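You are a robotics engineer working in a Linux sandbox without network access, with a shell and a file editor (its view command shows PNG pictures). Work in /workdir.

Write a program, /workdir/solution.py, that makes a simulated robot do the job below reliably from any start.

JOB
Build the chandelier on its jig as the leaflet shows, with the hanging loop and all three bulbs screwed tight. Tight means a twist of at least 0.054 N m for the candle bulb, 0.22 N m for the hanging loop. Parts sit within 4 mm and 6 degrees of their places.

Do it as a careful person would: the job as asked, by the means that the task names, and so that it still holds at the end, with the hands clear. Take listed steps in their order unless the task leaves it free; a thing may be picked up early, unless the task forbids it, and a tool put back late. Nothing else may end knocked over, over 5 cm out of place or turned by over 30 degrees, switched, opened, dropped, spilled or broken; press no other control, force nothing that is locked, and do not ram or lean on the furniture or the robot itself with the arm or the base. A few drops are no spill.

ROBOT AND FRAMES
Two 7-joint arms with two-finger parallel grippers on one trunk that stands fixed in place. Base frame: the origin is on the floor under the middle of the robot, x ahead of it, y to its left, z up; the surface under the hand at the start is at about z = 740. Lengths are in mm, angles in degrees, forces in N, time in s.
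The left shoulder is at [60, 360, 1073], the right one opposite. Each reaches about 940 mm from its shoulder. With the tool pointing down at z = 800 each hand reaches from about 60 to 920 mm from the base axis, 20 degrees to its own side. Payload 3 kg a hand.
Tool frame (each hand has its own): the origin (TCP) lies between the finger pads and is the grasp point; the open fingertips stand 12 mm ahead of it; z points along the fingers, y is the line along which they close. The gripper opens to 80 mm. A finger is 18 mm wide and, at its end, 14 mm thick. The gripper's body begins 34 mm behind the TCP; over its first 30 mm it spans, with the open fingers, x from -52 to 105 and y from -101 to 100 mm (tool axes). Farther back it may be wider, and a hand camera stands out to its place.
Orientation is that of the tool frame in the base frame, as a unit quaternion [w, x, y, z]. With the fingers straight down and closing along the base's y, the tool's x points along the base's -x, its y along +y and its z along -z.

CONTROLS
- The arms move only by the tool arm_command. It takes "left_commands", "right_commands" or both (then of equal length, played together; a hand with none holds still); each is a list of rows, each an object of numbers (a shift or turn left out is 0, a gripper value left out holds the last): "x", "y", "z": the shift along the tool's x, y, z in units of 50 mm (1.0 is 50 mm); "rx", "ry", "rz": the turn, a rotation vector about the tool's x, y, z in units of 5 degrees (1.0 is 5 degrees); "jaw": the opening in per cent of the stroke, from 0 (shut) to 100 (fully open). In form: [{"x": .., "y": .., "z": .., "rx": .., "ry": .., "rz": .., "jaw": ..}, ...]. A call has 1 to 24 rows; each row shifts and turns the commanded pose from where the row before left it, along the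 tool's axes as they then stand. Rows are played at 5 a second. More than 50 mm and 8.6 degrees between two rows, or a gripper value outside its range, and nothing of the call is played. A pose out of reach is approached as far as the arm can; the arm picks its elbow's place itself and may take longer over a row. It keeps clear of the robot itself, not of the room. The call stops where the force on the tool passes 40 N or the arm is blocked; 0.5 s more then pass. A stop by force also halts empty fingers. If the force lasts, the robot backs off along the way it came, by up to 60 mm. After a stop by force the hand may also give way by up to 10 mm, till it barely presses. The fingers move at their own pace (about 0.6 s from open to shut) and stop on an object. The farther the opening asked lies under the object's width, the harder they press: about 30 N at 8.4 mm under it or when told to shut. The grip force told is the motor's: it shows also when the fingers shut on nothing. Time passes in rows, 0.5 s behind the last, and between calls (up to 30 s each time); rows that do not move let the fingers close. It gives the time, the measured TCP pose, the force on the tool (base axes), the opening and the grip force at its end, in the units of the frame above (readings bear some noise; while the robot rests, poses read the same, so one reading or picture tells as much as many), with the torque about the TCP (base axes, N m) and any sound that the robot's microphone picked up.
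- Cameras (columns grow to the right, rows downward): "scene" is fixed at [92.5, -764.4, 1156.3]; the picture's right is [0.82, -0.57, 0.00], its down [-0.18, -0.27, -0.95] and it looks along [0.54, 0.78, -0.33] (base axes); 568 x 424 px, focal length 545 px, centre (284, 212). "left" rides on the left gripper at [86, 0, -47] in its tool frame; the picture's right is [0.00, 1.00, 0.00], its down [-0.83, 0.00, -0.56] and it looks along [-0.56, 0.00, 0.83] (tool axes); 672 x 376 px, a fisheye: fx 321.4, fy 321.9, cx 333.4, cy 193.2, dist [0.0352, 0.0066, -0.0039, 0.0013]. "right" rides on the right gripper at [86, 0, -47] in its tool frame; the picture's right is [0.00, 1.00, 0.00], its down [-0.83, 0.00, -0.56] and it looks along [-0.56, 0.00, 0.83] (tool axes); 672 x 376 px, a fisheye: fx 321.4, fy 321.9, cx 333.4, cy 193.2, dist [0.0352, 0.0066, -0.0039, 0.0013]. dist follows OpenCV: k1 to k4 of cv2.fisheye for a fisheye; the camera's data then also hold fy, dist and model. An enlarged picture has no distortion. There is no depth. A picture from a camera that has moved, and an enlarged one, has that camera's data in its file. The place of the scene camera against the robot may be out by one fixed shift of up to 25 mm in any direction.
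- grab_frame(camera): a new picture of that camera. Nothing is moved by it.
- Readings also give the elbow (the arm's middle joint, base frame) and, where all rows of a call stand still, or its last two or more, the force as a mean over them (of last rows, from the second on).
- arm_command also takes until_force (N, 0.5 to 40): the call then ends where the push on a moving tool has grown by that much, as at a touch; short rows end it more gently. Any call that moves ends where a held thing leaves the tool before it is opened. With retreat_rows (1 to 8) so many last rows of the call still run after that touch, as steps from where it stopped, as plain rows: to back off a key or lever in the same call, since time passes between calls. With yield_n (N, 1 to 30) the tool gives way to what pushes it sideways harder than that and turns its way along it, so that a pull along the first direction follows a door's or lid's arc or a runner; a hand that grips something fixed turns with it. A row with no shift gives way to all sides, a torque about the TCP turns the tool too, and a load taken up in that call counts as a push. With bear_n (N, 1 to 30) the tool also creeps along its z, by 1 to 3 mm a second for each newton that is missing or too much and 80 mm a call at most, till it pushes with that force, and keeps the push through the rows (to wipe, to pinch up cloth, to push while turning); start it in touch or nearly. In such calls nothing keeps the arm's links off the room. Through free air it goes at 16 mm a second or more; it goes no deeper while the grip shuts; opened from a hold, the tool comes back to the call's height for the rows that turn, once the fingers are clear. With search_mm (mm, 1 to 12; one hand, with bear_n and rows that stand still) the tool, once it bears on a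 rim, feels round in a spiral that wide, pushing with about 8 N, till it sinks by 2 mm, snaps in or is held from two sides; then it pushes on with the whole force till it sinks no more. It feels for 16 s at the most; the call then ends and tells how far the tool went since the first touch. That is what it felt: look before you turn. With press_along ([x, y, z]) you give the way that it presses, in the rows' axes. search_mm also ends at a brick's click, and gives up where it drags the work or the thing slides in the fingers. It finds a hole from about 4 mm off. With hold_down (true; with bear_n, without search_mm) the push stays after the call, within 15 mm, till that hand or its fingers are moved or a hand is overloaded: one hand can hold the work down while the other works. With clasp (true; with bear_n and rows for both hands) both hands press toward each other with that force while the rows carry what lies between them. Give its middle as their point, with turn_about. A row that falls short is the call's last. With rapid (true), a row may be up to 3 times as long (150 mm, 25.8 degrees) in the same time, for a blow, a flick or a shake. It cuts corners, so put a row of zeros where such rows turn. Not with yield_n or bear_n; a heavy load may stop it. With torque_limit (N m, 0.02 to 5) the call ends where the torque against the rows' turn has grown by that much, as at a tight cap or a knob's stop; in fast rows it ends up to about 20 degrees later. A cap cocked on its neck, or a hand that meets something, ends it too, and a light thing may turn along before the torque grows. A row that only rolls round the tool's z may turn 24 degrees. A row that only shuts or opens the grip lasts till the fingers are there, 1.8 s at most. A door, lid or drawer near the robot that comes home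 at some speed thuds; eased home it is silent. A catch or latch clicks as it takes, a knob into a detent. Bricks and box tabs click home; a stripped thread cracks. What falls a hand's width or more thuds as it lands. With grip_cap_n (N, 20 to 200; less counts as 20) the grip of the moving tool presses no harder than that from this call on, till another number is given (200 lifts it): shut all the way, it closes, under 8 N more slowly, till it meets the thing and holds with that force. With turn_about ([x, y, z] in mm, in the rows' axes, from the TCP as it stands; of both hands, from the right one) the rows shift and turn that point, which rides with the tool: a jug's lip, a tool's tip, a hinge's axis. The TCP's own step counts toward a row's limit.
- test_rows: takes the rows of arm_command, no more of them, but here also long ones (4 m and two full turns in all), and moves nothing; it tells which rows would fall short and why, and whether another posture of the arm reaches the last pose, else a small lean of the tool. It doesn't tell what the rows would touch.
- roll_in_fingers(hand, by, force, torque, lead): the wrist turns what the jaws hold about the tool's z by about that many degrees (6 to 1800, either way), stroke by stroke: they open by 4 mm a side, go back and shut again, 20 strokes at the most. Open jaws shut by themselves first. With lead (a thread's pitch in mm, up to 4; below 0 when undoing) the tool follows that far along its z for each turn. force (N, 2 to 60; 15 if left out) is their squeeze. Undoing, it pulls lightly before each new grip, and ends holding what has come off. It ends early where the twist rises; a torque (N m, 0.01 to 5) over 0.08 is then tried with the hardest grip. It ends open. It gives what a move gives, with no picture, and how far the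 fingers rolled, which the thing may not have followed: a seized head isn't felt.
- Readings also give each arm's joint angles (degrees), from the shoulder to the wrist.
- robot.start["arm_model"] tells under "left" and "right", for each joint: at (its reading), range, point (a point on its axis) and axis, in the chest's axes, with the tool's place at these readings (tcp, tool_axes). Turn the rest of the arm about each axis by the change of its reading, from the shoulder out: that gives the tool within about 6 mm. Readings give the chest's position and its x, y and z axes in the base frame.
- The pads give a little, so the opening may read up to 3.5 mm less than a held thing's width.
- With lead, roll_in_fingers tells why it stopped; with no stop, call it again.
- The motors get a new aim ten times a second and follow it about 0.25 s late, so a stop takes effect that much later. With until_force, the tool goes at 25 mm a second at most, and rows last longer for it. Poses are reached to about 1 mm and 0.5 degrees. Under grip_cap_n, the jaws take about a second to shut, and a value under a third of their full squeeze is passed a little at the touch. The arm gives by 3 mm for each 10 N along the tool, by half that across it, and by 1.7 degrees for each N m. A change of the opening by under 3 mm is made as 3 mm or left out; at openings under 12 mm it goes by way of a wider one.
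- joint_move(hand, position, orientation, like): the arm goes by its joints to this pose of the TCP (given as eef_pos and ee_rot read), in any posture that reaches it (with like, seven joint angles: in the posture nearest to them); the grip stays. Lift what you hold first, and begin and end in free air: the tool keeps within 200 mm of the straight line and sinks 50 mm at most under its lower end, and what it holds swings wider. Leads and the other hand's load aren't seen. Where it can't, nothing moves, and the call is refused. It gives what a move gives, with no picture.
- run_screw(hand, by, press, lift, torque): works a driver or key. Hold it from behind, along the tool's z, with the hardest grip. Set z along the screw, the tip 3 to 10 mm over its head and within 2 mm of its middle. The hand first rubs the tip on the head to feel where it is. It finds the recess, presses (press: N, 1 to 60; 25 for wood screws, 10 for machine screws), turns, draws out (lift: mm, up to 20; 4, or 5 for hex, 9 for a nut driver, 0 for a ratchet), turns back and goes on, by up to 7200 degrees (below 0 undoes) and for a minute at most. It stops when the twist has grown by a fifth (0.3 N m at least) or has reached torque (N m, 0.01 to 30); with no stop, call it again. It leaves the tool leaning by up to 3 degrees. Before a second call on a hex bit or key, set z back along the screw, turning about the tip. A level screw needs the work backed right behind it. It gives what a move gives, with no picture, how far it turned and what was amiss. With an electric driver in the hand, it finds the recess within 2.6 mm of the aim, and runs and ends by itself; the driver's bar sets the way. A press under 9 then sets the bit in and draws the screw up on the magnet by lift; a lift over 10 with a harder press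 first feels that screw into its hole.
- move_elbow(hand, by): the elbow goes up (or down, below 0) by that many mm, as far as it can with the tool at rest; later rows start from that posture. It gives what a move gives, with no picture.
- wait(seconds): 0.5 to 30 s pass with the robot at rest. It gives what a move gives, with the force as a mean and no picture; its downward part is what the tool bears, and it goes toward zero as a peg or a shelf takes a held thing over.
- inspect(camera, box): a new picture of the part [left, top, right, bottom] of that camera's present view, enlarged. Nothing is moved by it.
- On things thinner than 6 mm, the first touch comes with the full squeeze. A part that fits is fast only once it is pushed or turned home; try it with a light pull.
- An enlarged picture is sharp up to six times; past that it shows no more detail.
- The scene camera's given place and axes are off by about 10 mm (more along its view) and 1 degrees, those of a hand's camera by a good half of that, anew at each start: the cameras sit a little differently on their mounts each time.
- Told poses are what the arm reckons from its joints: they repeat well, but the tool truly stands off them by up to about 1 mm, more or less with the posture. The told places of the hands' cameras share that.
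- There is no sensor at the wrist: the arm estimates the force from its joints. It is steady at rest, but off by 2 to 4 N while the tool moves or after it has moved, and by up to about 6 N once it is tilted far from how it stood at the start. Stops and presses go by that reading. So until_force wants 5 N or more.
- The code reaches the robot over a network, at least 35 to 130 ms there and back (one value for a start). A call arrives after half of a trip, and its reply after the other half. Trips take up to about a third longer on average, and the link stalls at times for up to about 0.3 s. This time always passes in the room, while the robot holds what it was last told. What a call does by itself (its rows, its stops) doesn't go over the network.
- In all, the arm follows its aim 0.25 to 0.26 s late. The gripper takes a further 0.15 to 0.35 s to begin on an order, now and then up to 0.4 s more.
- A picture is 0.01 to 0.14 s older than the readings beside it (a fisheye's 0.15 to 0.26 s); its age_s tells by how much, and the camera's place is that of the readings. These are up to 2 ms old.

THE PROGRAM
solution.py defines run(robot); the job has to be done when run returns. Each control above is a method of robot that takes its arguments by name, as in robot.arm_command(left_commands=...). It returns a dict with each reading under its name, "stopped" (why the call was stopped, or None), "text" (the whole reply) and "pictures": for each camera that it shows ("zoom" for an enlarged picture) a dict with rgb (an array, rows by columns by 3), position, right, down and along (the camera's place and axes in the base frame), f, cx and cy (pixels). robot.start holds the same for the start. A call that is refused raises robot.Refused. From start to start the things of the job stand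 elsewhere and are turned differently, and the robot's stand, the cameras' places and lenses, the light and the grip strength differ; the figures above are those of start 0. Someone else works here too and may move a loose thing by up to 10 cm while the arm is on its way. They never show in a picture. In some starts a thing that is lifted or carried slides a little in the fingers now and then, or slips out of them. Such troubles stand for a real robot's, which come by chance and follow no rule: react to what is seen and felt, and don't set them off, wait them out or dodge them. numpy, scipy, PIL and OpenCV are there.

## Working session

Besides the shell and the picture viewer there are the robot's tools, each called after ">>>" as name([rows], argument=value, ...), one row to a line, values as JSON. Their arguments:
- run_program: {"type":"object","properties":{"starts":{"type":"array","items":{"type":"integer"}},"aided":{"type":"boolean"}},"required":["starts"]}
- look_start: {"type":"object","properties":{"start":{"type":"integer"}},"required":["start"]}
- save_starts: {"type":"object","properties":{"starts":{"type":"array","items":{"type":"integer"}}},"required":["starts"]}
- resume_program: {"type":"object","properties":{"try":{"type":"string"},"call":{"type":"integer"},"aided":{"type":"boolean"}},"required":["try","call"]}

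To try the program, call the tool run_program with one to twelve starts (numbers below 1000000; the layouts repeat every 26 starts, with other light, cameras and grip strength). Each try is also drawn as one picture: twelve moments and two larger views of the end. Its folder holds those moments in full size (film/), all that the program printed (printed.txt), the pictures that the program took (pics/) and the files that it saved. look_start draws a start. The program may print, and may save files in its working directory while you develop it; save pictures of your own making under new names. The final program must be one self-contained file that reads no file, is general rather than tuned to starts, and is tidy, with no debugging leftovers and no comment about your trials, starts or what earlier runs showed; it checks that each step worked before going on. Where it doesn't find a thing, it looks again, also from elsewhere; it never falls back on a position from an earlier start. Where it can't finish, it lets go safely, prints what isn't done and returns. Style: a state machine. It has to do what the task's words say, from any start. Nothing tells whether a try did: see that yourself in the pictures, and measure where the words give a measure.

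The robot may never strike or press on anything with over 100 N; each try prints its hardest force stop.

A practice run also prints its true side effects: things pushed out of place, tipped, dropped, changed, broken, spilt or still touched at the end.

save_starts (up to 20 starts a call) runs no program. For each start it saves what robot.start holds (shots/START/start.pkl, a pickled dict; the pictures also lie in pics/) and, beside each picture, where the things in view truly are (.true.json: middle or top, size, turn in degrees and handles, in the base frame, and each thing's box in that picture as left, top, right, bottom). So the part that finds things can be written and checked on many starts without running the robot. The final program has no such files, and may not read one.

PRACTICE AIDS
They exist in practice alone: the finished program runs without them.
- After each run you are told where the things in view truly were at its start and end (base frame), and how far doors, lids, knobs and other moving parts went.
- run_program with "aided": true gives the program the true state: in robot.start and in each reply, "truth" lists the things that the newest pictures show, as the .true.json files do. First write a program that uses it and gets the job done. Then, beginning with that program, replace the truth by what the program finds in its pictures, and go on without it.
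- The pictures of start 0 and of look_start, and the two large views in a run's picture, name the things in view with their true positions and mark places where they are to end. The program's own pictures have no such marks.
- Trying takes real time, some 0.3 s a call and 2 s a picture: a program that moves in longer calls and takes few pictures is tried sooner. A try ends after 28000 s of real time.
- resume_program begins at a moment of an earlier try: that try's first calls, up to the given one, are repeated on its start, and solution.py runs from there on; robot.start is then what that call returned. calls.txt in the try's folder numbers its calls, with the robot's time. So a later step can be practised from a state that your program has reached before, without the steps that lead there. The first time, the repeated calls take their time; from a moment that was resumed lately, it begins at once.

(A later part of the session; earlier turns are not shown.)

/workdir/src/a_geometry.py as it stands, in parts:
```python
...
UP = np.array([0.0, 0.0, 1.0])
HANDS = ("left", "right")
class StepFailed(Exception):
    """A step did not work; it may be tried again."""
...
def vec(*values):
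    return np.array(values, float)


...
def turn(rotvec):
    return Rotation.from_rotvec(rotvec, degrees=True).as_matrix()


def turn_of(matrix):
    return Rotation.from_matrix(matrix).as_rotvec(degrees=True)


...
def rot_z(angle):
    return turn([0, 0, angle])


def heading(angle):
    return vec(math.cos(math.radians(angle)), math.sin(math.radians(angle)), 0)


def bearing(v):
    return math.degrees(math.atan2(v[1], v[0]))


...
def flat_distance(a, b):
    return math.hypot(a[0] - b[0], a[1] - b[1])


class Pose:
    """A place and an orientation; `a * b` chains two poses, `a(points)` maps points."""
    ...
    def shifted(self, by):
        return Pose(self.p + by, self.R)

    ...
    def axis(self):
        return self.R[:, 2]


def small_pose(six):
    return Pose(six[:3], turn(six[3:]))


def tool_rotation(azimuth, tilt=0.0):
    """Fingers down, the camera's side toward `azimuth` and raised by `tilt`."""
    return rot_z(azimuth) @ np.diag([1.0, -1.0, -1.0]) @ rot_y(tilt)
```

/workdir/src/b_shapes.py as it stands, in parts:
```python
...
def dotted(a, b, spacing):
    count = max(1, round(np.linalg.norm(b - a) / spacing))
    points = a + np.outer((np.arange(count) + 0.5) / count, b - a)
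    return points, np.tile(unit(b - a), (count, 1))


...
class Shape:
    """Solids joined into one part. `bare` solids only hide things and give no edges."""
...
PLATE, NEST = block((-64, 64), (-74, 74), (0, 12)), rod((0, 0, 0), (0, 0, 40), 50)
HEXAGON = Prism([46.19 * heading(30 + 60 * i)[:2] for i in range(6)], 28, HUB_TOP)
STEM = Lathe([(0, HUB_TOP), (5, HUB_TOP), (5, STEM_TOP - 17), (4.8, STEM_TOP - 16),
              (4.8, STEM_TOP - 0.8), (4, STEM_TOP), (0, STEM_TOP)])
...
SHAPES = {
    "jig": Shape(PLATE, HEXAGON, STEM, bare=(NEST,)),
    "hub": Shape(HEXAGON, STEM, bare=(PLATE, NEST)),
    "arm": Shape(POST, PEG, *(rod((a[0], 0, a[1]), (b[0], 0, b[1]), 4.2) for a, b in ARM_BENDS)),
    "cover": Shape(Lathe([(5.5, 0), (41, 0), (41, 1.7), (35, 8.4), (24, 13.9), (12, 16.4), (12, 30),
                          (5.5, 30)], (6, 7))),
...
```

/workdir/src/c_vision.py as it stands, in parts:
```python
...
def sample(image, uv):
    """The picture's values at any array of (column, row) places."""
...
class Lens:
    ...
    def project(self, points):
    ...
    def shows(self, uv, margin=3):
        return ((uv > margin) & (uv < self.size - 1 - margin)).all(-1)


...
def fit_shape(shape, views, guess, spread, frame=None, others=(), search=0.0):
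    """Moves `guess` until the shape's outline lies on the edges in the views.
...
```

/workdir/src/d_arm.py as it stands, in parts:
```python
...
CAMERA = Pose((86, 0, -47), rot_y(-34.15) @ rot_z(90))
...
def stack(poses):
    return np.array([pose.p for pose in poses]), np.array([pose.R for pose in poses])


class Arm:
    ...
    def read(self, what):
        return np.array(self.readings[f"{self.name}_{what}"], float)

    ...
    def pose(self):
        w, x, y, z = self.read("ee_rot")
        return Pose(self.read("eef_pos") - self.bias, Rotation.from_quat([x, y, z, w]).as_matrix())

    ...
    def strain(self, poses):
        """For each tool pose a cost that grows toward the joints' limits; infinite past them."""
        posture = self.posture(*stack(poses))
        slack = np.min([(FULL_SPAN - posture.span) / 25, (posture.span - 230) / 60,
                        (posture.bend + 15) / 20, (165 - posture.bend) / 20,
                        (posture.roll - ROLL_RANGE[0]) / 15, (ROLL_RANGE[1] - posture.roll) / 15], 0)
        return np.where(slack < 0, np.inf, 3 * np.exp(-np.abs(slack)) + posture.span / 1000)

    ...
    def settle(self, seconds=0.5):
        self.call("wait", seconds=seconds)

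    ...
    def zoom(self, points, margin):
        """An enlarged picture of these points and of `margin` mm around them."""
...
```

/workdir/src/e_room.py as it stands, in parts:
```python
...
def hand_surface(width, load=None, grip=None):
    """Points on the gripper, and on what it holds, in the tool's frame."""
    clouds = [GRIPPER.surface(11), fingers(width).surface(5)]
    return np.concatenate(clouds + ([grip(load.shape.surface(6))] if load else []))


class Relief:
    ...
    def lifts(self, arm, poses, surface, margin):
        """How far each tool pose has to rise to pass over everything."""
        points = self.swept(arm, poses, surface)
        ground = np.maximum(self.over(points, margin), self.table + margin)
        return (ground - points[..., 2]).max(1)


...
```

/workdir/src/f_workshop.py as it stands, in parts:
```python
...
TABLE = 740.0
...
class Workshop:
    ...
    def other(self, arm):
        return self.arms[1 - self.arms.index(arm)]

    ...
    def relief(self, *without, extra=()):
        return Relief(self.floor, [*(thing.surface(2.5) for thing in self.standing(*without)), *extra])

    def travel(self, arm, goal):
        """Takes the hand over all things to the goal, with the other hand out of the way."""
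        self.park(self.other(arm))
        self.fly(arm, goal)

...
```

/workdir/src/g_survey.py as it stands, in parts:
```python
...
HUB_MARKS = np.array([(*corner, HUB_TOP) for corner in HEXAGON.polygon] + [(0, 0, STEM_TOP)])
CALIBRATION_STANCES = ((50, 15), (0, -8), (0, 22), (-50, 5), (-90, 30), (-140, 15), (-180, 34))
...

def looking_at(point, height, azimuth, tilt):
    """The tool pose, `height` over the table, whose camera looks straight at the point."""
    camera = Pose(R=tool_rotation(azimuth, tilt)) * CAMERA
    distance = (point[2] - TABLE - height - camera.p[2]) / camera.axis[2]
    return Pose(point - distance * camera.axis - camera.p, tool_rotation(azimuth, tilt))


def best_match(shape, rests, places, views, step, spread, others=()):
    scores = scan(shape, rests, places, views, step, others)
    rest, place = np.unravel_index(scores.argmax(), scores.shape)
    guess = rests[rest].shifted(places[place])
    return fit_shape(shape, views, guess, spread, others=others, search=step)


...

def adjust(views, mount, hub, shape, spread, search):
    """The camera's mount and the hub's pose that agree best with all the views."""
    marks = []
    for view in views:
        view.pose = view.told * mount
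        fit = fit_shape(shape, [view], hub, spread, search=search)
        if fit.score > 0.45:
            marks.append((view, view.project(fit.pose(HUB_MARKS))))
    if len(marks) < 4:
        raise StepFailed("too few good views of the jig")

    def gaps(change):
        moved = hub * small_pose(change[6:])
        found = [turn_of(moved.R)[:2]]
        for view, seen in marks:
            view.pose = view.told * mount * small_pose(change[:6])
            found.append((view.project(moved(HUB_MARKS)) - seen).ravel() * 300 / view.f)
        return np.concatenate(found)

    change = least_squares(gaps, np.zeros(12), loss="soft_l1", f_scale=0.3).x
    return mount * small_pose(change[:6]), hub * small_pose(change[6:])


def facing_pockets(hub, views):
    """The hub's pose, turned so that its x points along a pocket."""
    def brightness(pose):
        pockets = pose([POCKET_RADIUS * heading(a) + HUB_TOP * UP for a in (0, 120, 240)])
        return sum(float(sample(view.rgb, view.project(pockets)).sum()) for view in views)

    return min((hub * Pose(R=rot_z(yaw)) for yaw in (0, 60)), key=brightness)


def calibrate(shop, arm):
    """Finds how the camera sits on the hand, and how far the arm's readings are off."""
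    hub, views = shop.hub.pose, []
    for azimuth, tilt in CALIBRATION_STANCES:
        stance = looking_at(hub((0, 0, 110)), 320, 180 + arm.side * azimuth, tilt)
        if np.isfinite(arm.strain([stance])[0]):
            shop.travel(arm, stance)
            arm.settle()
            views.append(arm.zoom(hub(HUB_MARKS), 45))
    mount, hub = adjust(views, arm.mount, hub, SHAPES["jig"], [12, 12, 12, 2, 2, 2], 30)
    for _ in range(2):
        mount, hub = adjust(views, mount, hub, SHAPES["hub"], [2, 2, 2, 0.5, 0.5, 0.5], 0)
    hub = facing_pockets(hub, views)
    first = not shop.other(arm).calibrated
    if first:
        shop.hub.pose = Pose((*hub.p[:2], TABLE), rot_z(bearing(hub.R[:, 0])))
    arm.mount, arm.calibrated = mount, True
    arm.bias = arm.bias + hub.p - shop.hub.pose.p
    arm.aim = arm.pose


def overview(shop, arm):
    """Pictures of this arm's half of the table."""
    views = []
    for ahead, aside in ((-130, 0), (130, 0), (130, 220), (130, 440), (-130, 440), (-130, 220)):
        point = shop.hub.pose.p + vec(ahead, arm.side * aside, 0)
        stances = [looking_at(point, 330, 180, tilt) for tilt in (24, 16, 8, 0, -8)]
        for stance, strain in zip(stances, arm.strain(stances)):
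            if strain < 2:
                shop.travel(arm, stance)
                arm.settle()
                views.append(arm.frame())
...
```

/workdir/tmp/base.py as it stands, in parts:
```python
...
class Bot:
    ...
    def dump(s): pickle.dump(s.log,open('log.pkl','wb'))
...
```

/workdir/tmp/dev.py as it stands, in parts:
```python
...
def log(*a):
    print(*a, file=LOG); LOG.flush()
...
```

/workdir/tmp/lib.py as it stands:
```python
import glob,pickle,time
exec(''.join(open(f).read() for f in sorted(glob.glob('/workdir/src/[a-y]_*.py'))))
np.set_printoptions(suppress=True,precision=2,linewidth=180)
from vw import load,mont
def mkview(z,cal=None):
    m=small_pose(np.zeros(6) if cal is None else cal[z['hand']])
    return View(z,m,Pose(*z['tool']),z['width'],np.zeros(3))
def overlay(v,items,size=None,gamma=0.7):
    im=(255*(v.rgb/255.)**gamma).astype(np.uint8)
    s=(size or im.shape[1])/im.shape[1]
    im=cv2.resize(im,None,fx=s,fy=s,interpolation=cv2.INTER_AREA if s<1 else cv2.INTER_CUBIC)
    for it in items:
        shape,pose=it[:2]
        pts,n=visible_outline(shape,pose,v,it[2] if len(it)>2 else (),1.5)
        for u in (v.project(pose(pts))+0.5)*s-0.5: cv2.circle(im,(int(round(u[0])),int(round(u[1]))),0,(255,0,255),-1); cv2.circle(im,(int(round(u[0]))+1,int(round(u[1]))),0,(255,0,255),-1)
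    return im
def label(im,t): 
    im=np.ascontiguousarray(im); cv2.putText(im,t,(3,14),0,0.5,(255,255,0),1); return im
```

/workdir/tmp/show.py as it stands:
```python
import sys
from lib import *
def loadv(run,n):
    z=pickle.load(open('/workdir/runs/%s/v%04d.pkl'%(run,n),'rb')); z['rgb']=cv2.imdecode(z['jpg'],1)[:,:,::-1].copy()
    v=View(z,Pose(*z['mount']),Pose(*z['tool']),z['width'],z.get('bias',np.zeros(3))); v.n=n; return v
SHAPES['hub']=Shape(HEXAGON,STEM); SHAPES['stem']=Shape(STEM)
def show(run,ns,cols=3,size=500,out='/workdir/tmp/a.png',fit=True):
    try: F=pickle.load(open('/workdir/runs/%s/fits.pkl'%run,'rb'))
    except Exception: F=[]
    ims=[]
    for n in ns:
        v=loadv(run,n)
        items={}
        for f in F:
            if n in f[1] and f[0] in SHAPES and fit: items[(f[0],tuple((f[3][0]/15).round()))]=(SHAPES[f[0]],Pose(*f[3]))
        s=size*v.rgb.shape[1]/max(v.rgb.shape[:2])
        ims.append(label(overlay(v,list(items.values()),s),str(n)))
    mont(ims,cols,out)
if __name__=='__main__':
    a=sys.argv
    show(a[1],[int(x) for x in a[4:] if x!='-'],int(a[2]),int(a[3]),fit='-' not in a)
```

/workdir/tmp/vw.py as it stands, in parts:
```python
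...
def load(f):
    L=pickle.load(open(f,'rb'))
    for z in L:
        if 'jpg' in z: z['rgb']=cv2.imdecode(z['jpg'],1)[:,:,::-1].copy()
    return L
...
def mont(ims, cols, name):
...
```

```bash
cd /workdir/tmp && cat > t6.py <<'E'
from show import *
ims=[]
for s in (0,1,3,5,7,13,15,16,20,21,22):
    run='021_start%d'%s; o=pickle.load(open('../runs/%s/survey.pkl'%run,'rb'))
    for h in HANDS:
        v=loadv(run,o[h+'f'])
        X,Y=np.meshgrid(np.arange(-16,16,0.2),np.arange(-32,32,0.2),indexing='ij')
        im=sample(v.rgb,v.project(v.tool(np.stack([0*X+9,Y,-X],-1)))); im=(255*(im/255.)**0.5).astype(np.uint8).copy()
        for c in (85,235): im[::4,c]=(255,0,255)
        im[20,::4]=(255,0,255)
        ims.append(label(im,'%d%s'%(s,h[0])))
mont(ims,4,'a.png')
E
python3 t6.py
```

```text
(no output)
```

View /workdir/tmp/a.png

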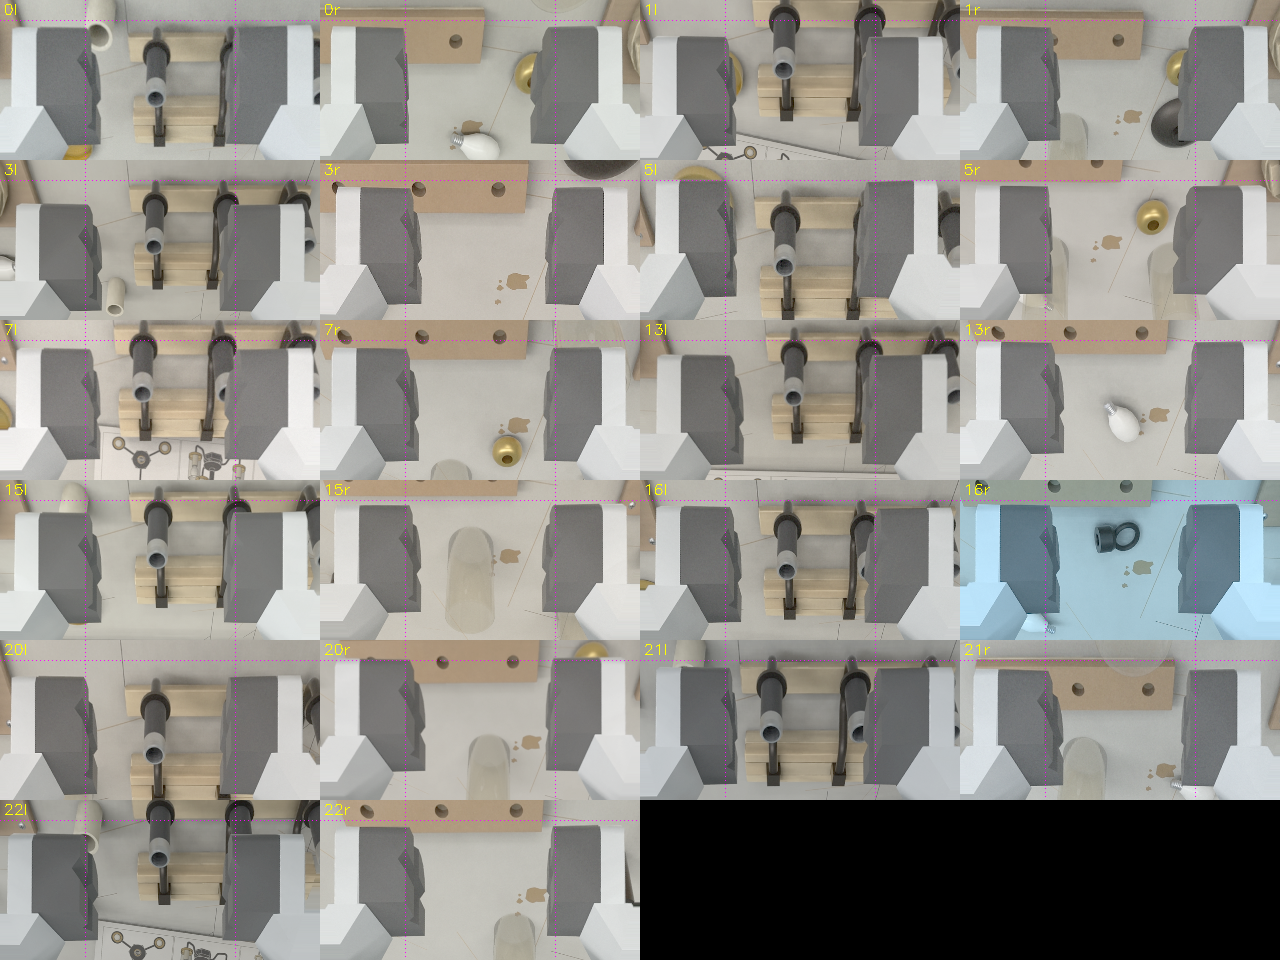

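```bash
cd /workdir/tmp && cat > cal4.py <<'E'
from show import *
import re
class Wire:
    def __init__(s,*corners): s.corners=np.array(corners,float); s.pose=Pose()
    def contains(s,p): return np.zeros(p.shape[:-1],bool)
    def outline(s,eye,spacing): return [dotted(a,b,spacing) for a,b in zip(s.corners,s.corners[1:])]
def pads(w,c=(9,11.0,10.3)):
    return Shape(*(Wire((c[0],s*(w/2+2.5),c[2]),(c[0],s*(w/2+c[1]),c[2]),(c[0],s*(w/2+c[1]),c[2]-14)) for s in (-1,1))),np.array([(c[0],s*(w/2+c[1]),c[2]) for s in (-1,1)])
HUB=Shape(HEXAGON,STEM,bare=(PLATE,NEST))
if __name__=='__main__':
  D=[];ims=[]
  for s in (0,1,3,5,7,13,15,16,20,21,22):
    run='021_start%d'%s; o=pickle.load(open('../runs/%s/survey.pkl'%run,'rb')); F=pickle.load(open('../runs/%s/fits.pkl'%run,'rb'))
    for h in HANDS:
        vf=loadv(run,o[h+'f']); z=pickle.load(open('../runs/%s/v%04d.pkl'%(run,o[h+'f']),'rb')); mount=Pose(*z['mount']); marks=[]
        last={f[1][0]:f for f in F if f[0]=='hub'}
        for n,f in last.items():
            zz=pickle.load(open('../runs/%s/v%04d.pkl'%(run,n),'rb'))
            if zz['hand']!=h: continue
            v=loadv(run,n); v.pose=v.told*mount; hub=Pose(*o['hub']).shifted(z['bias'])
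            g=fit_shape(HUB,[v],hub,[2,2,2,.5,.5,.5]); marks.append((v,v.project(g.pose(HUB_MARKS))))
        fm=[]
        for n in [o[h+'f']]+o[h]:
            v=loadv(run,n); w=pickle.load(open('../runs/%s/v%04d.pkl'%(run,n),'rb'))['width']; v.fingers=Shape(Wire()); sh,c=pads(w)
            g=fit_shape(sh,[v],v.tool,[3,3,3,.3,.3,.3],v.tool,search=4); fm.append((v,w,v.project(g.pose(c)),g.score))
            if n==o[h][0] and len(ims)<8: ims.append(overlay(v,[(sh,g.pose)],1344)[540:720,250:1100])
        print(s,h,np.array([f[3] for f in fm]),np.array([f[2].ravel() for f in fm[1:]]).std(0))
        for v in [m[0] for m in marks+fm]: v.cache={}; v.rgb=None; v.data=dict(v.data,rgb=None,jpg=None); v.fingers=None
        D.append((s,h,mount,hub,marks,fm))
  mont(ims,2,'a.png')
  import copy
  pickle.dump([(s,h,(m.p,m.R),(hb.p,hb.R),[((v.told.p,v.told.R),v.data,u) for v,u in mk],[((v.told.p,v.told.R),v.data,(v.tool.p,v.tool.R),w,u,sc) for v,w,u,sc in fm]) for s,h,m,hb,mk,fm in D],open('cal4.pkl','wb'))
E
python3 cal4.py
```

```text
0 left [0.64 0.9  0.95 0.94 0.82 0.82 0.85] [0.12 0.22 0.15 0.38]
0 right [0.65 0.87 0.86 0.91 0.89 0.92 0.93] [0.09 0.17 0.14 0.22]
1 left [0.65 0.73 0.85 0.89 0.9  0.81 0.89] [0.69 1.85 7.02 1.58]
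1 right [0.65 0.91 0.87 0.9  0.9  0.91 0.91] [7.17 1.16 7.02 0.58]
3 left [0.68 0.88 0.81 0.96 0.92 0.83 0.86] [5.3  0.8  7.04 1.09]
3 right [0.67 0.91 0.87 0.87 0.93 0.92 0.96] [4.6  0.43 4.67 0.55]
5 left [0.7  0.87 0.66 0.81 0.79 0.82 0.87] [4.67 0.45 3.9  0.47]
5 right [0.95 0.85 0.91 0.9  0.9  0.9  0.87] [7.34 0.74 5.97 1.05]
7 left [0.64 0.84 0.93 0.82 0.85 0.85 0.89] [6.66 1.12 5.26 0.75]
7 right [0.67 0.89 0.87 0.89 0.92 0.87 0.94] [6.11 0.96 6.3  0.54]
13 left [0.64 0.86 0.95 0.95 0.9  0.82 0.89] [0.11 0.21 0.11 0.15]
13 right [0.93 0.9  0.88 0.89 0.93 0.89 0.93] [6.75 1.   6.95 0.82]
15 left [0.65 0.89 0.9  0.9  0.91 0.81 0.91] [4.89 0.73 5.31 0.73]
15 right [0.66 0.69 0.88 0.86 0.9  0.92 0.91] [7.07 1.45 6.29 2.19]
16 left [0.6  0.89 0.93 0.93 0.91 0.82 0.84] [0.13 0.35 0.13 0.23]
16 right [0.93 0.89 0.87 0.93 0.93 0.89 0.93] [6.61 0.92 6.37 0.8 ]
20 left [0.65 0.95 0.84 0.9  0.61 0.89 0.95] [6.89 2.54 6.31 2.92]
20 right [0.85 0.86 0.88 0.88 0.94 0.9  0.79] [6.64 1.25 7.55 0.3 ]
21 left [0.61 0.9  0.91 0.92 0.92 0.86 0.91] [0.05 0.12 0.06 0.1 ]
21 right [0.64 0.87 0.91 0.88 0.91 0.91 0.94] [6.07 0.85 6.73 0.49]
22 left [0.63 0.91 0.96 0.95 0.88 0.85 0.89] [0.04 0.07 0.08 0.05]
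22 right [0.85 0.91 0.89 0.9  0.88 0.92 0.89] [5.89 1.25 6.82 0.39]
```

View /workdir/tmp/a.png

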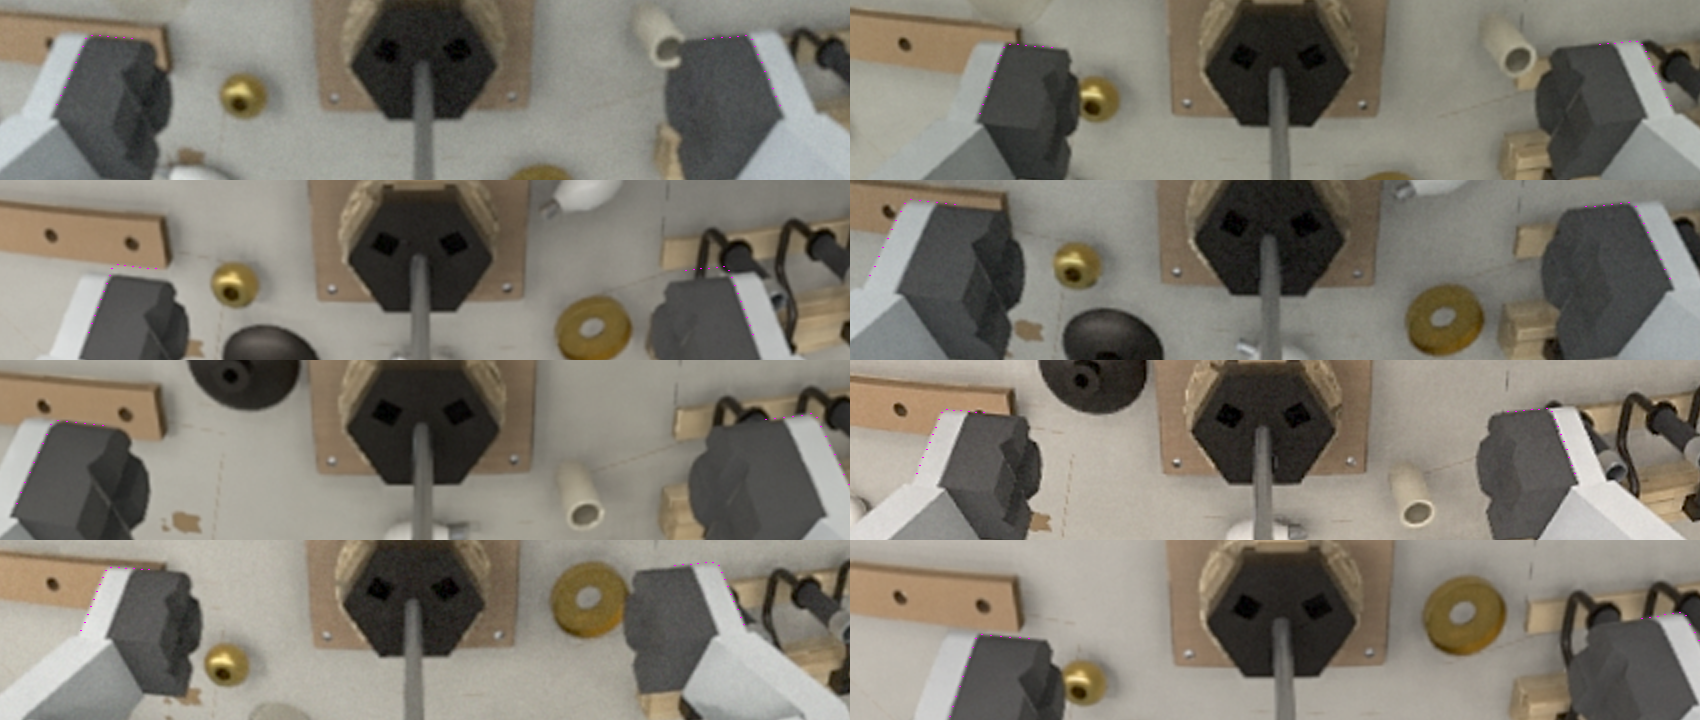

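```bash
cd /workdir/tmp && cat > cal5.py <<'E'
from show import *
def corners(w,c): return np.array([(c[0],s*(w/2+c[1]),c[2]) for s in (-1,1)])
def pad_corners(frames,width):
    view=frames[0]
    picture=cv2.GaussianBlur(np.median([f.rgb for f in frames],0).mean(2).astype(np.float32),(0,0),1)
    ahead,outward=np.mgrid[-16:16:0.1,-16:16:0.1]; found=[]
    for corner in corners(width,(9,11,10.3)):
        uv=view.project(view.tool(corner+np.stack([0*ahead,np.sign(corner[1])*outward,ahead],-1)))
        front,side=np.gradient(ndimage.gaussian_filter(sample(picture,uv),2))
        response=ndimage.uniform_filter1d(side,90,0,origin=44)+ndimage.uniform_filter1d(front,60,1,origin=29)
        response[np.hypot(ahead,outward)>8]=0
        found.append(uv[np.unravel_index(response.argmax(),response.shape)])
    return np.array(found)
D=pickle.load(open('cal4.pkl','rb')); C=[]
class LL(Lens):
    def __init__(s,d,told): s.data=d; s.f=d['f']; s.told=Pose(*told)
for s,h,m,hb,mk,fm in D:
    run='021_start%d'%s; o=pickle.load(open('../runs/%s/survey.pkl'%run,'rb')); V=[loadv(run,n) for n in o[h]]
    u=pad_corners(V,fm[1][3]); 
    fl=[(LL(fm[1][1],fm[1][0]),Pose(*fm[1][2]),fm[1][3],u)]
    C.append((s,h,Pose(*m),Pose(*hb),[(LL(d,t),u) for t,d,u in mk],fl,np.abs(pad_corners(V[:3],fm[1][3])-pad_corners(V[3:]+V[:1],fm[1][3])).max()))
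def solve(c,cam,wf=3):
    s,h,m,hb,mk,fl,_=cam
    def res(x):
        M=m*small_pose(x[:6]); H=hb*small_pose(x[6:]); out=[turn_of(H.R)[:2]]
        for v,u in mk: v.pose=v.told*M; out.append((v.project(H(HUB_MARKS))-u).ravel()*300/v.f)
        for v,T,w,u in fl: v.pose=v.told*M; out.append((v.project(T(corners(w,c)))-u).ravel()*110/v.f*wf)
        return np.concatenate(out)
    r=least_squares(res,np.zeros(12)); return r.x,r.fun
c=np.array([9,11,10.3])
for it in range(3):
    r0=np.concatenate([solve(c,k,10)[1] for k in C]); J=np.stack([(np.concatenate([solve(c+0.1*e,k,10)[1] for k in C])-r0)/0.1 for e in np.eye(3)],1)
    c=c-np.linalg.lstsq(J,r0,rcond=None)[0]; print(c,r0.std(),np.sqrt(np.diag(np.linalg.inv(J.T@J)))*r0.std())
for k in C:
    x,f=solve(c,k,10); x0,f0=solve(c,k,0); print(k[0],k[1][0],'dm',x[:6],'hubz %.1f'%(k[3]*small_pose(x[6:])).p[2],'rms %.2f (%.2f)'%(f[:-4].std(),f0[:-4].std()),f[-4:]/10,'rep %.1f'%k[6])
E
python3 cal5.py
```

```text
[11.97  7.5   8.32] 0.3192841324990139 [0.45 0.3  0.32]
[12.04  7.46  8.25] 0.22941150588078044 [0.34 0.22 0.24]
[12.04  7.46  8.25] 0.22938978897634185 [0.34 0.22 0.24]
0 l dm [-0.63  0.65  1.29  0.15  0.11  0.15] hubz 739.2 rms 0.26 (0.20) [-0.    0.   -0.02  0.01] rep 13.8
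0 r dm [ 1.54  0.17 -0.71  0.02 -0.27  0.14] hubz 739.0 rms 0.23 (0.12) [ 0.02  0.01  0.02 -0.  ] rep 0.2
1 l dm [ 0.88 -0.61  1.08 -0.06 -0.15  0.06] hubz 739.3 rms 0.22 (0.09) [ 0.02 -0.01  0.01 -0.01] rep 16.1
1 r dm [ 0.16 -0.55 -1.1  -0.11 -0.04  0.11] hubz 738.5 rms 0.14 (0.10) [-0.   -0.    0.01 -0.  ] rep 0.3
3 l dm [ 0.43 -2.82  0.82 -0.46 -0.06 -0.13] hubz 739.4 rms 0.27 (0.13) [-0.   -0.02  0.01 -0.02] rep 0.5
3 r dm [-0.78  0.76 -0.5   0.1   0.14 -0.05] hubz 739.8 rms 0.18 (0.13) [-0.   -0.   -0.01  0.01] rep 0.3
5 l dm [ 1.05 -0.65 -4.81 -0.14 -0.16 -0.24] hubz 739.9 rms 0.33 (0.20) [ 0.01  0.01  0.02 -0.01] rep 0.2
5 r dm [ 0.34  0.07 -1.35 -0.03 -0.06 -0.08] hubz 738.9 rms 0.15 (0.09) [ 0.    0.01  0.01 -0.  ] rep 0.1
7 l dm [-0.83 -0.4   0.07 -0.05  0.15 -0.06] hubz 739.8 rms 0.20 (0.13) [-0.01 -0.01 -0.01 -0.  ] rep 16.4
7 r dm [ 0.34  0.51 -0.64  0.07 -0.06  0.12] hubz 739.2 rms 0.14 (0.10) [0.01 0.   0.   0.01] rep 0.2
13 l dm [ 0.12 -0.95  0.75 -0.13 -0.02 -0.05] hubz 739.8 rms 0.24 (0.16) [ 0.   -0.01  0.01 -0.01] rep 0.5
13 r dm [ 0.35  0.62 -1.21  0.08 -0.06 -0.08] hubz 738.6 rms 0.18 (0.10) [0.01 0.01 0.01 0.01] rep 16.5
15 l dm [ 0.16 -0.33 -0.14 -0.04 -0.04  0.21] hubz 739.4 rms 0.13 (0.11) [-0.   -0.01 -0.    0.  ] rep 0.3
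15 r dm [ 0.07  0.94 -0.98  0.14 -0.02  0.21] hubz 739.6 rms 0.22 (0.11) [-0.    0.01 -0.01  0.02] rep 0.6
16 l dm [-0.95  0.33  0.54  0.07  0.18 -0.31] hubz 740.6 rms 0.16 (0.12) [-0.    0.   -0.01  0.  ] rep 0.3
16 r dm [ 1.03  0.84 -1.14  0.11 -0.18  0.22] hubz 739.0 rms 0.23 (0.10) [0.01 0.01 0.01 0.02] rep 15.4
20 l dm [ 1.35 -1.36  0.91 -0.18 -0.23  0.16] hubz 739.1 rms 0.32 (0.13) [ 0.02 -0.02  0.02 -0.02] rep 0.2
20 r dm [-0.15  0.45 -3.23  0.    0.03  0.28] hubz 738.0 rms 0.36 (0.26) [-0.02  0.01 -0.    0.02] rep 0.6
21 l dm [-0.93  1.01  1.17  0.18  0.17 -0.06] hubz 739.7 rms 0.25 (0.15) [-0.01  0.01 -0.03  0.01] rep 0.3
21 r dm [ 1.28 -0.28 -0.95 -0.07 -0.23  0.26] hubz 739.0 rms 0.24 (0.19) [ 0.01 -0.    0.02 -0.  ] rep 10.0
22 l dm [ 1.23  0.23  0.81  0.05 -0.22  0.05] hubz 739.8 rms 0.26 (0.15) [ 0.03  0.    0.02 -0.  ] rep 0.2
22 r dm [-0.4  -0.19 -1.64 -0.07  0.07  0.17] hubz 739.7 rms 0.20 (0.13) [-0.01 -0.   -0.01  0.01] rep 16.0
```

```bash
cd /workdir/tmp && python3 - <<'E'
s=open('cal5.py').read()
s=s.replace("corners(width,(9,11,10.3))","corners(width,(11,8,9))")
s=s.replace("        found.append(uv[","        DBG.append(np.clip(np.hstack([sample(picture,uv),response*60+60])[80:240],0,255).astype(np.uint8)) if len(DBG)<12 else 0\n        found.append(uv[")
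s=s.replace("D=pickle.load","DBG=[]\nD=pickle.load")
s=s.replace("    C.append((s,h","    vf=loadv(run,o[h+'f']); n=len(DBG); fl.append((LL(fm[0][1],fm[0][0]),Pose(*fm[0][2]),fm[0][3],pad_corners([vf],fm[0][3]))); del DBG[n:]\n    C.append((s,h")
s=s.replace("f[:-4].std(),f0[:-4].std()),f[-4:]/10","f[:-8].std(),f0[:-8].std()),f[-8:]/10").replace("least_squares(res,np.zeros(12))","least_squares(res,np.zeros(12),loss='soft_l1',f_scale=1)")
s+="mont(DBG,2,'a.png')\n"
open('cal5.py','w').write(s)
E
python3 cal5.py | cut -c1-150
```

```text
[ 8.87  9.54 10.55] 1.4442797336820157 [0.35 0.04 0.37]
[ 9.22  9.51 10.23] 0.5833106435516817 [0.13 0.01 0.15]
[ 9.23  9.5  10.22] 0.5809347857184451 [0.13 0.01 0.15]
0 l dm [-0.23  0.74  0.8   0.15  0.03  0.24] hubz 739.4 rms 0.24 (0.20) [-0.05 -0.08 -0.21 -0.06  0.03  0.1   0.07  0.04] rep 13.9
0 r dm [ 1.08 -0.2  -1.36 -0.05 -0.19  0.13] hubz 739.1 rms 0.19 (0.12) [-0.    0.25 -0.01  0.14 -0.01 -0.14  0.04 -0.1 ] rep 0.2
1 l dm [ 0.83 -1.35  0.87 -0.18 -0.14  0.02] hubz 739.1 rms 0.27 (0.09) [ 0.01  0.15  0.01  0.22 -0.02 -0.12  0.02 -0.2 ] rep 17.7
1 r dm [-0.56 -0.23 -1.3  -0.07  0.11 -0.  ] hubz 738.7 rms 0.15 (0.10) [ 0.32 -0.19  0.23 -0.1  -0.09  0.06 -0.09  0.14] rep 0.3
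3 l dm [-0.07 -3.06  1.   -0.5   0.05 -0.32] hubz 739.4 rms 0.31 (0.13) [ 0.26  0.11  0.29  0.34 -0.13 -0.22 -0.04 -0.11] rep 0.5
3 r dm [-0.55 -0.17 -1.07 -0.05  0.09  0.01] hubz 739.6 rms 0.15 (0.13) [-0.14  0.54 -0.01  0.5   0.1  -0.12 -0.01 -0.16] rep 0.4
5 l dm [ 1.16 -0.95 -5.94 -0.22 -0.17 -0.14] hubz 740.2 rms 0.37 (0.20) [ 0.07  0.11  0.05  0.01 -0.08 -0.25  0.    0.02] rep 0.2
5 r dm [-0.49 -0.17 -1.34 -0.07  0.1  -0.18] hubz 738.7 rms 0.12 (0.09) [ 0.    0.08  0.2   0.1   0.02 -0.07 -0.11 -0.04] rep 0.5
7 l dm [-1.22 -0.37 -0.2  -0.05  0.23 -0.22] hubz 740.0 rms 0.22 (0.13) [-0.02 -0.32  0.07 -0.09  0.05  0.15 -0.19  0.06] rep 16.0
7 r dm [ 0.73 -0.23 -0.97 -0.05 -0.13  0.29] hubz 739.0 rms 0.13 (0.10) [-0.1   0.51 -0.    0.3   0.08 -0.12 -0.   -0.15] rep 0.2
13 l dm [-0.37 -1.22  0.54 -0.18  0.08 -0.13] hubz 739.8 rms 0.27 (0.16) [ 0.45  0.05  0.26  0.14 -0.14 -0.07 -0.05 -0.09] rep 0.3
13 r dm [-0.65  0.33 -2.06  0.01  0.14 -0.22] hubz 738.8 rms 0.19 (0.10) [ 0.97 -0.05  0.35 -0.07 -0.09  0.01 -0.12  0.2 ] rep 13.7
15 l dm [-0.03 -0.89 -0.18 -0.12  0.01  0.03] hubz 739.1 rms 0.15 (0.11) [-0.04  0.2   0.07  0.53  0.05 -0.11 -0.07 -0.15] rep 0.5
15 r dm [ 0.09  0.44 -1.06  0.06 -0.02  0.21] hubz 739.4 rms 0.17 (0.11) [-0.03  0.21 -0.02  0.16  0.   -0.1   0.03 -0.07] rep 0.3
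16 l dm [-1.42  0.32  0.15  0.06  0.28 -0.4 ] hubz 740.8 rms 0.19 (0.12) [ 0.17 -0.07  0.06  0.02 -0.11  0.07 -0.03 -0.03] rep 0.4
16 r dm [ 0.28  0.26 -1.45  0.01 -0.03  0.01] hubz 738.9 rms 0.16 (0.10) [ 0.41  0.17  0.17  0.41 -0.16 -0.19 -0.03 -0.06] rep 15.3
20 l dm [ 1.4  -1.59  0.07 -0.23 -0.23  0.18] hubz 739.3 rms 0.32 (0.13) [ 0.13  0.03  0.03  0.09 -0.14 -0.03  0.03 -0.13] rep 0.2
20 r dm [ 0.38  0.49 -3.48 -0.   -0.06  0.31] hubz 738.2 rms 0.36 (0.26) [-0.12 -0.07  0.01 -0.02  0.16  0.11 -0.05  0.01] rep 0.6
21 l dm [-1.31  0.65  0.58  0.11  0.22 -0.1 ] hubz 739.8 rms 0.26 (0.15) [-0.06  0.06 -0.05  0.18  0.03 -0.02  0.02 -0.21] rep 0.3
21 r dm [ 1.02 -0.56 -1.05 -0.11 -0.17  0.06] hubz 739.0 rms 0.25 (0.19) [ 0.09  0.25  0.41  0.57 -0.05 -0.23 -0.07 -0.13] rep 10.3
22 l dm [ 1.16 -0.53  1.15 -0.06 -0.2  -0.07] hubz 739.4 rms 0.31 (0.15) [ 0.02  0.4   0.3   0.58  0.01 -0.17 -0.08 -0.11] rep 0.2
22 r dm [ 0.49 -0.41 -1.73 -0.1  -0.09  0.25] hubz 739.6 rms 0.17 (0.13) [-0.37  0.03 -0.1   0.    0.07 -0.02  0.06 -0.01] rep 15.8
```

View /workdir/tmp/a.png

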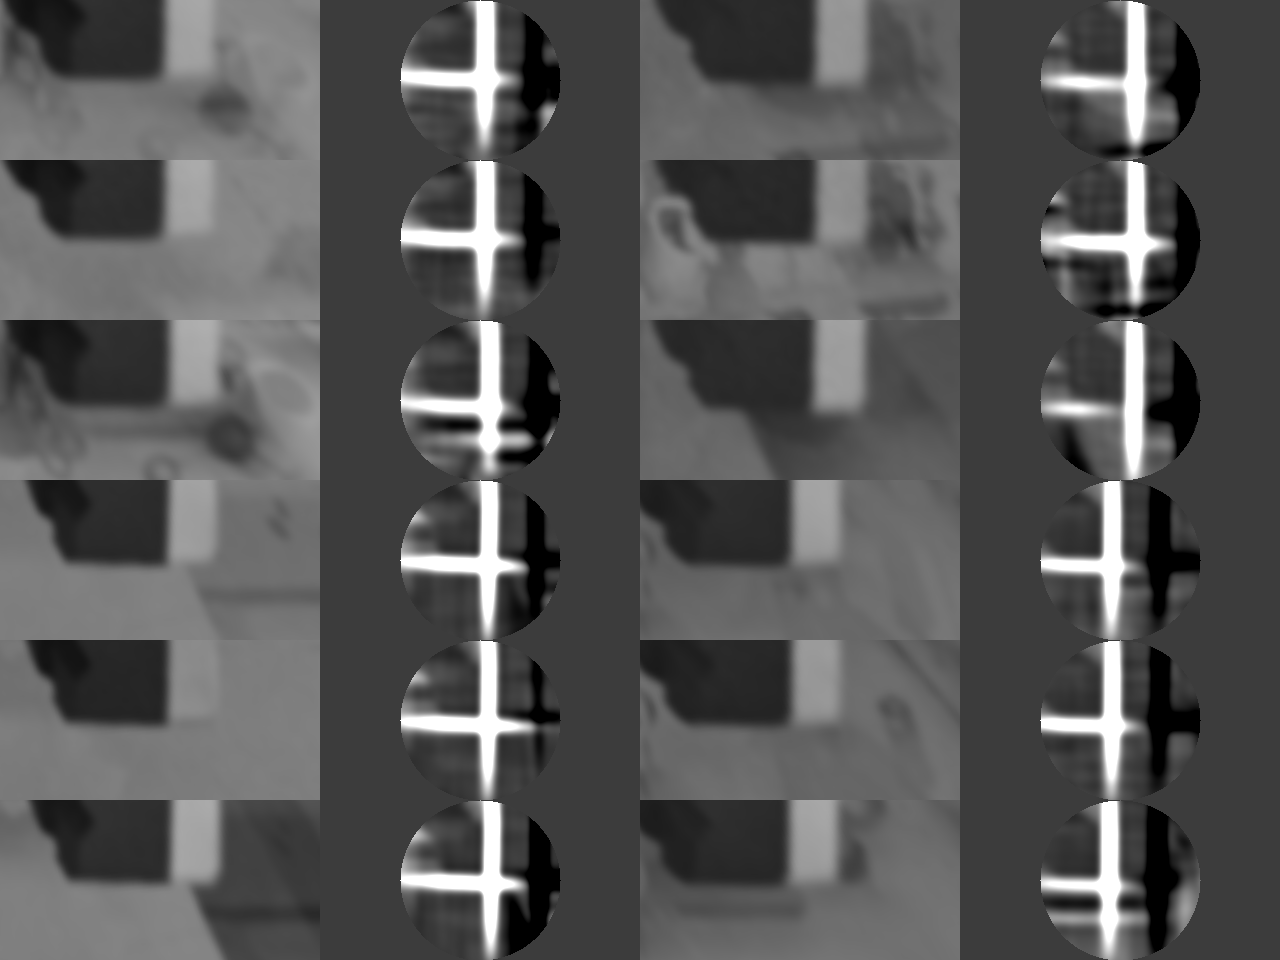

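```bash
cd /workdir && python3 - <<'E'
p='/workdir/src/g_survey.py'; s=open(p).read()
a=s.index('def looking_at'); b=s.index('def best_match')
s=s[:a]+'''def stance_over(arm, point, height, azimuth, tilt):
    """A tool pose, `height` over the table, that looks at the point; it leans as far as it must."""
    about = np.cross(UP, heading(bearing(arm.shoulder - point)))
    for lean in (0, 8, 16, 24, 32):
        rotation = turn(lean * about) @ tool_rotation(azimuth, tilt)
        camera = Pose(R=rotation) * CAMERA
        distance = (point[2] - TABLE - height - camera.p[2]) / camera.axis[2]
        stance = Pose(point - distance * camera.axis - camera.p, rotation)
        if camera.axis[2] < -0.6 and arm.strain([stance])[0] < 2.5:
            return stance
    return None


def visit(shop, arm, point, height, azimuth, tilt):
    """Points the camera at the point, if the arm can; tells whether it does."""
    stance = stance_over(arm, point, height, azimuth, tilt)
    if stance is None:
        return False
    try:
        shop.travel(arm, stance.shifted(UP * shop.headroom(arm, stance)))
    except StepFailed:
        return False
    arm.settle()
    return True


'''+s[b:]
a=s.index('def adjust'); b=s.index('def facing_pockets')
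s=s[:a]+'''def pad_marks(frames, width):
    """The outer front corners of the dark finger pads: their places, and where they are seen."""
    view = frames[0]
    picture = np.max([frame.rgb.mean(2, np.float32) for frame in frames], 0)
    corners = np.array([(9.2, side * (width / 2 + 9.5), 10.2) for side in (-1, 1)])
    ahead, outward = np.mgrid[-17:17:0.1, -17:17:0.1]
    seen = []
    for corner in corners:
        offsets = np.stack([0 * ahead, np.sign(corner[1]) * outward, ahead], -1)
        uv = view.project(view.tool(corner + offsets))
        front, flank = np.gradient(ndimage.gaussian_filter(sample(picture, uv), 3.5))
        response = (np.maximum(ndimage.uniform_filter1d(flank, 90, 0, origin=44), 0) ** 0.5
                    * np.maximum(ndimage.uniform_filter1d(front, 60, 1, origin=29), 0))
        response[np.hypot(ahead, outward) > 8] = 0
        seen.append(uv[np.unravel_index(response.argmax(), response.shape)])
    return view, view.tool(corners), np.array(seen)


def adjust(views, mount, hub, shape, spread, search=0.0, pads=None):
    """The camera's mount and the hub's pose that agree best with all the views."""
    marks = []
    for view in views:
        view.pose = view.told * mount
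        fit = fit_shape(shape, [view], hub, spread, search=search)
        if fit.score > 0.45:
            marks.append((view, view.project(fit.pose(HUB_MARKS))))
    if len(marks) < 4:
        raise StepFailed("too few good views of the jig")

    def gaps(change):
        moved = hub * small_pose(change[6:])
        found = [turn_of(moved.R)[:2]]
        pairs = [(view, moved(HUB_MARKS), seen) for view, seen in marks]
        for view, points, seen in pairs + ([pads] if pads else []):
            view.pose = view.told * mount * small_pose(change[:6])
            found.append((view.project(points) - seen).ravel() * 300 / view.f)
        return np.concatenate(found)

    change = least_squares(gaps, np.zeros(12), loss="soft_l1").x
    return mount * small_pose(change[:6]), hub * small_pose(change[6:])


'''+s[b:]
a=s.index('def calibrate')
s=s[:a]+'''def calibrate(shop, arm):
    """Finds how the camera sits on the hand, and how far the arm's readings are off."""
    hub, views, frames = shop.hub.pose, [], []
    for azimuth, tilt in CALIBRATION_STANCES:
        if visit(shop, arm, hub((0, 0, 110)), 320, 180 + arm.side * azimuth, tilt):
            views.append(arm.zoom(hub(HUB_MARKS), 45))
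            frames.append(arm.frame())
    mount, hub = adjust(views, arm.mount, hub, SHAPES["jig"], [12, 12, 12, 2, 2, 2], 30)
    for _ in range(2):
        frames[0].pose = frames[0].told * mount
        mount, hub = adjust(views, mount, hub, SHAPES["hub"], [2, 2, 2, 0.5, 0.5, 0.5],
                            pads=pad_marks(frames, arm.width))
    hub = facing_pockets(hub, views)
    if not shop.other(arm).calibrated:
        shop.hub.pose = Pose((*hub.p[:2], TABLE), rot_z(bearing(hub.R[:, 0])))
    error = hub.p - shop.hub.pose.p
    arm.mount, arm.bias, arm.calibrated = mount, arm.bias + error, True
    arm.aim = arm.pose
    for frame in frames:
        frame.pose, frame.tool = (frame.told * mount).shifted(-error), frame.tool.shifted(-error)
    return frames


def overview(shop, arm):
    """Pictures of this arm's half of the table."""
    frames = []
    for ahead, aside in ((150, 0), (150, 220), (150, 440), (-130, 440), (-130, 220)):
        if visit(shop, arm, shop.hub.pose.p + vec(ahead, arm.side * aside, 0), 330, 180, 22):
            frames.append(arm.frame())
    return frames
'''
open(p,'w').write(s)
p='/workdir/src/f_workshop.py'; s=open(p).read()
s=s.replace('''    def travel(self''','''    def headroom(self, arm, pose):
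        """How far the hand has to stay above this pose to be well clear of all things."""
        surface = hand_surface(arm.width, arm.load, arm.grip)
        return max(0.0, self.relief().lifts(arm, [pose], surface, 22)[0])

    def travel(self''')
open(p,'w').write(s)
E
cd tmp; cat > sv.py <<'E'
from show import *
import json
NAMES={'chandelier arm':'arm','brass cup':'cup','candle sleeve':'sleeve','glass shade':'shade','hub cover':'cover','stem column':'column','brass collar':'collar','candle bulb':'bulb'}
def truth(s):
    T={}
    for f in glob.glob('/workdir/shots/%d/pics/*.true.json'%(s%26)):
        for t in json.load(open(f))['things']: T[(NAMES[t['name']],tuple(t['centre']))]=t
    return [(k[0],np.array(k[1]),t) for k,t in T.items()]
def survey(s,r='021'):
    run='%s_start%d'%(r,s); o=pickle.load(open('/workdir/runs/%s/survey.pkl'%run,'rb'))
    return [loadv(run,n) for h in HANDS for n in o[h]],Pose(*o['hub'])
SS=(0,1,3,5,7,13,15,16,20,21,22)
def tint(v):
    lin=np.log(cv2.GaussianBlur(v.rgb.astype(np.float32),(0,0),1.5)+6)
    small=cv2.resize(v.rgb,None,fx=0.25,fy=0.25,interpolation=cv2.INTER_AREA)
    bg=np.log(cv2.resize(cv2.medianBlur(small,31),v.rgb.shape[1::-1]).astype(np.float32)+6)
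    d=lin-bg
    return np.dstack([d[...,1],d[...,1]-d[...,2],d[...,0]-d[...,1]])
if __name__=='__main__':
    F={}
    for s in SS:
        V,hub=survey(s); Ts=[tint(v) for v in V]
        if s==16: mont([np.clip(128+t*[150,500,500],0,255).astype(np.uint8) for t in Ts[6:12]],2,'a.png')
        tt=[(k,c+([18,0,-4] if k=='cup' else [25,0,-5] if k=='cover' else 0)) for k,c,t in truth(s) if k!='arm']+[('strip',hub.p+(20,-245,15))]+[('table',hub.p+(np.random.uniform(-200,300),np.random.uniform(-500,100),0)) for _ in range(20)]
        for k,c in tt:
            x=[sample(t,v.project(c[None]))[0] for v,t in zip(V,Ts) if v.shows(v.project(c),10) and flat_distance(c,v.pose.p)<480]
            if x: F.setdefault(k,[]).append(np.r_[np.median(x,0),len(x)])
    for k,x in F.items(): print(k,len(x),*np.percentile(x,[0,50,100] if k!='table' else [20,50,80],axis=0))
E
python3 sv.py
```

```text
cup 33 [-0.69  0.68  0.19  4.  ] [-0.57  0.72  0.21  8.  ] [-0.23  0.84  0.24 10.  ]
sleeve 33 [-0.37  0.06  0.01  4.  ] [-0.09  0.09  0.03  8.  ] [ 0.14  0.11  0.05 10.  ]
shade 33 [-0.23 -0.    0.01  2.  ] [-0.17  0.1   0.03  5.  ] [-0.03  0.14  0.05 10.  ]
cover 11 [-1.89  0.   -0.04  4.  ] [-1.82  0.04  0.03  8.  ] [-1.64  0.07  0.06 10.  ]
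column 11 [-1.83 -0.05 -0.01  2.  ] [-1.55  0.08  0.06  5.  ] [-1.15  0.15  0.09 10.  ]
collar 11 [-0.92  0.44  0.12  3.  ] [-0.42  0.57  0.15  8.  ] [-0.13  0.63  0.19 10.  ]
bulb 11 [ 0.11 -0.04 -0.02  4.  ] [ 0.31 -0.03 -0.01  7.  ] [ 0.39 -0.02 -0.   10.  ]
strip 11 [-0.33  0.24  0.21  9.  ] [-0.29  0.26  0.22  9.  ] [-0.26  0.27  0.23  9.  ]
table 220 [-0.16 -0.01 -0.    4.  ] [ 0. -0. -0.  6.] [ 0.04  0.01  0.01 10.  ]
```

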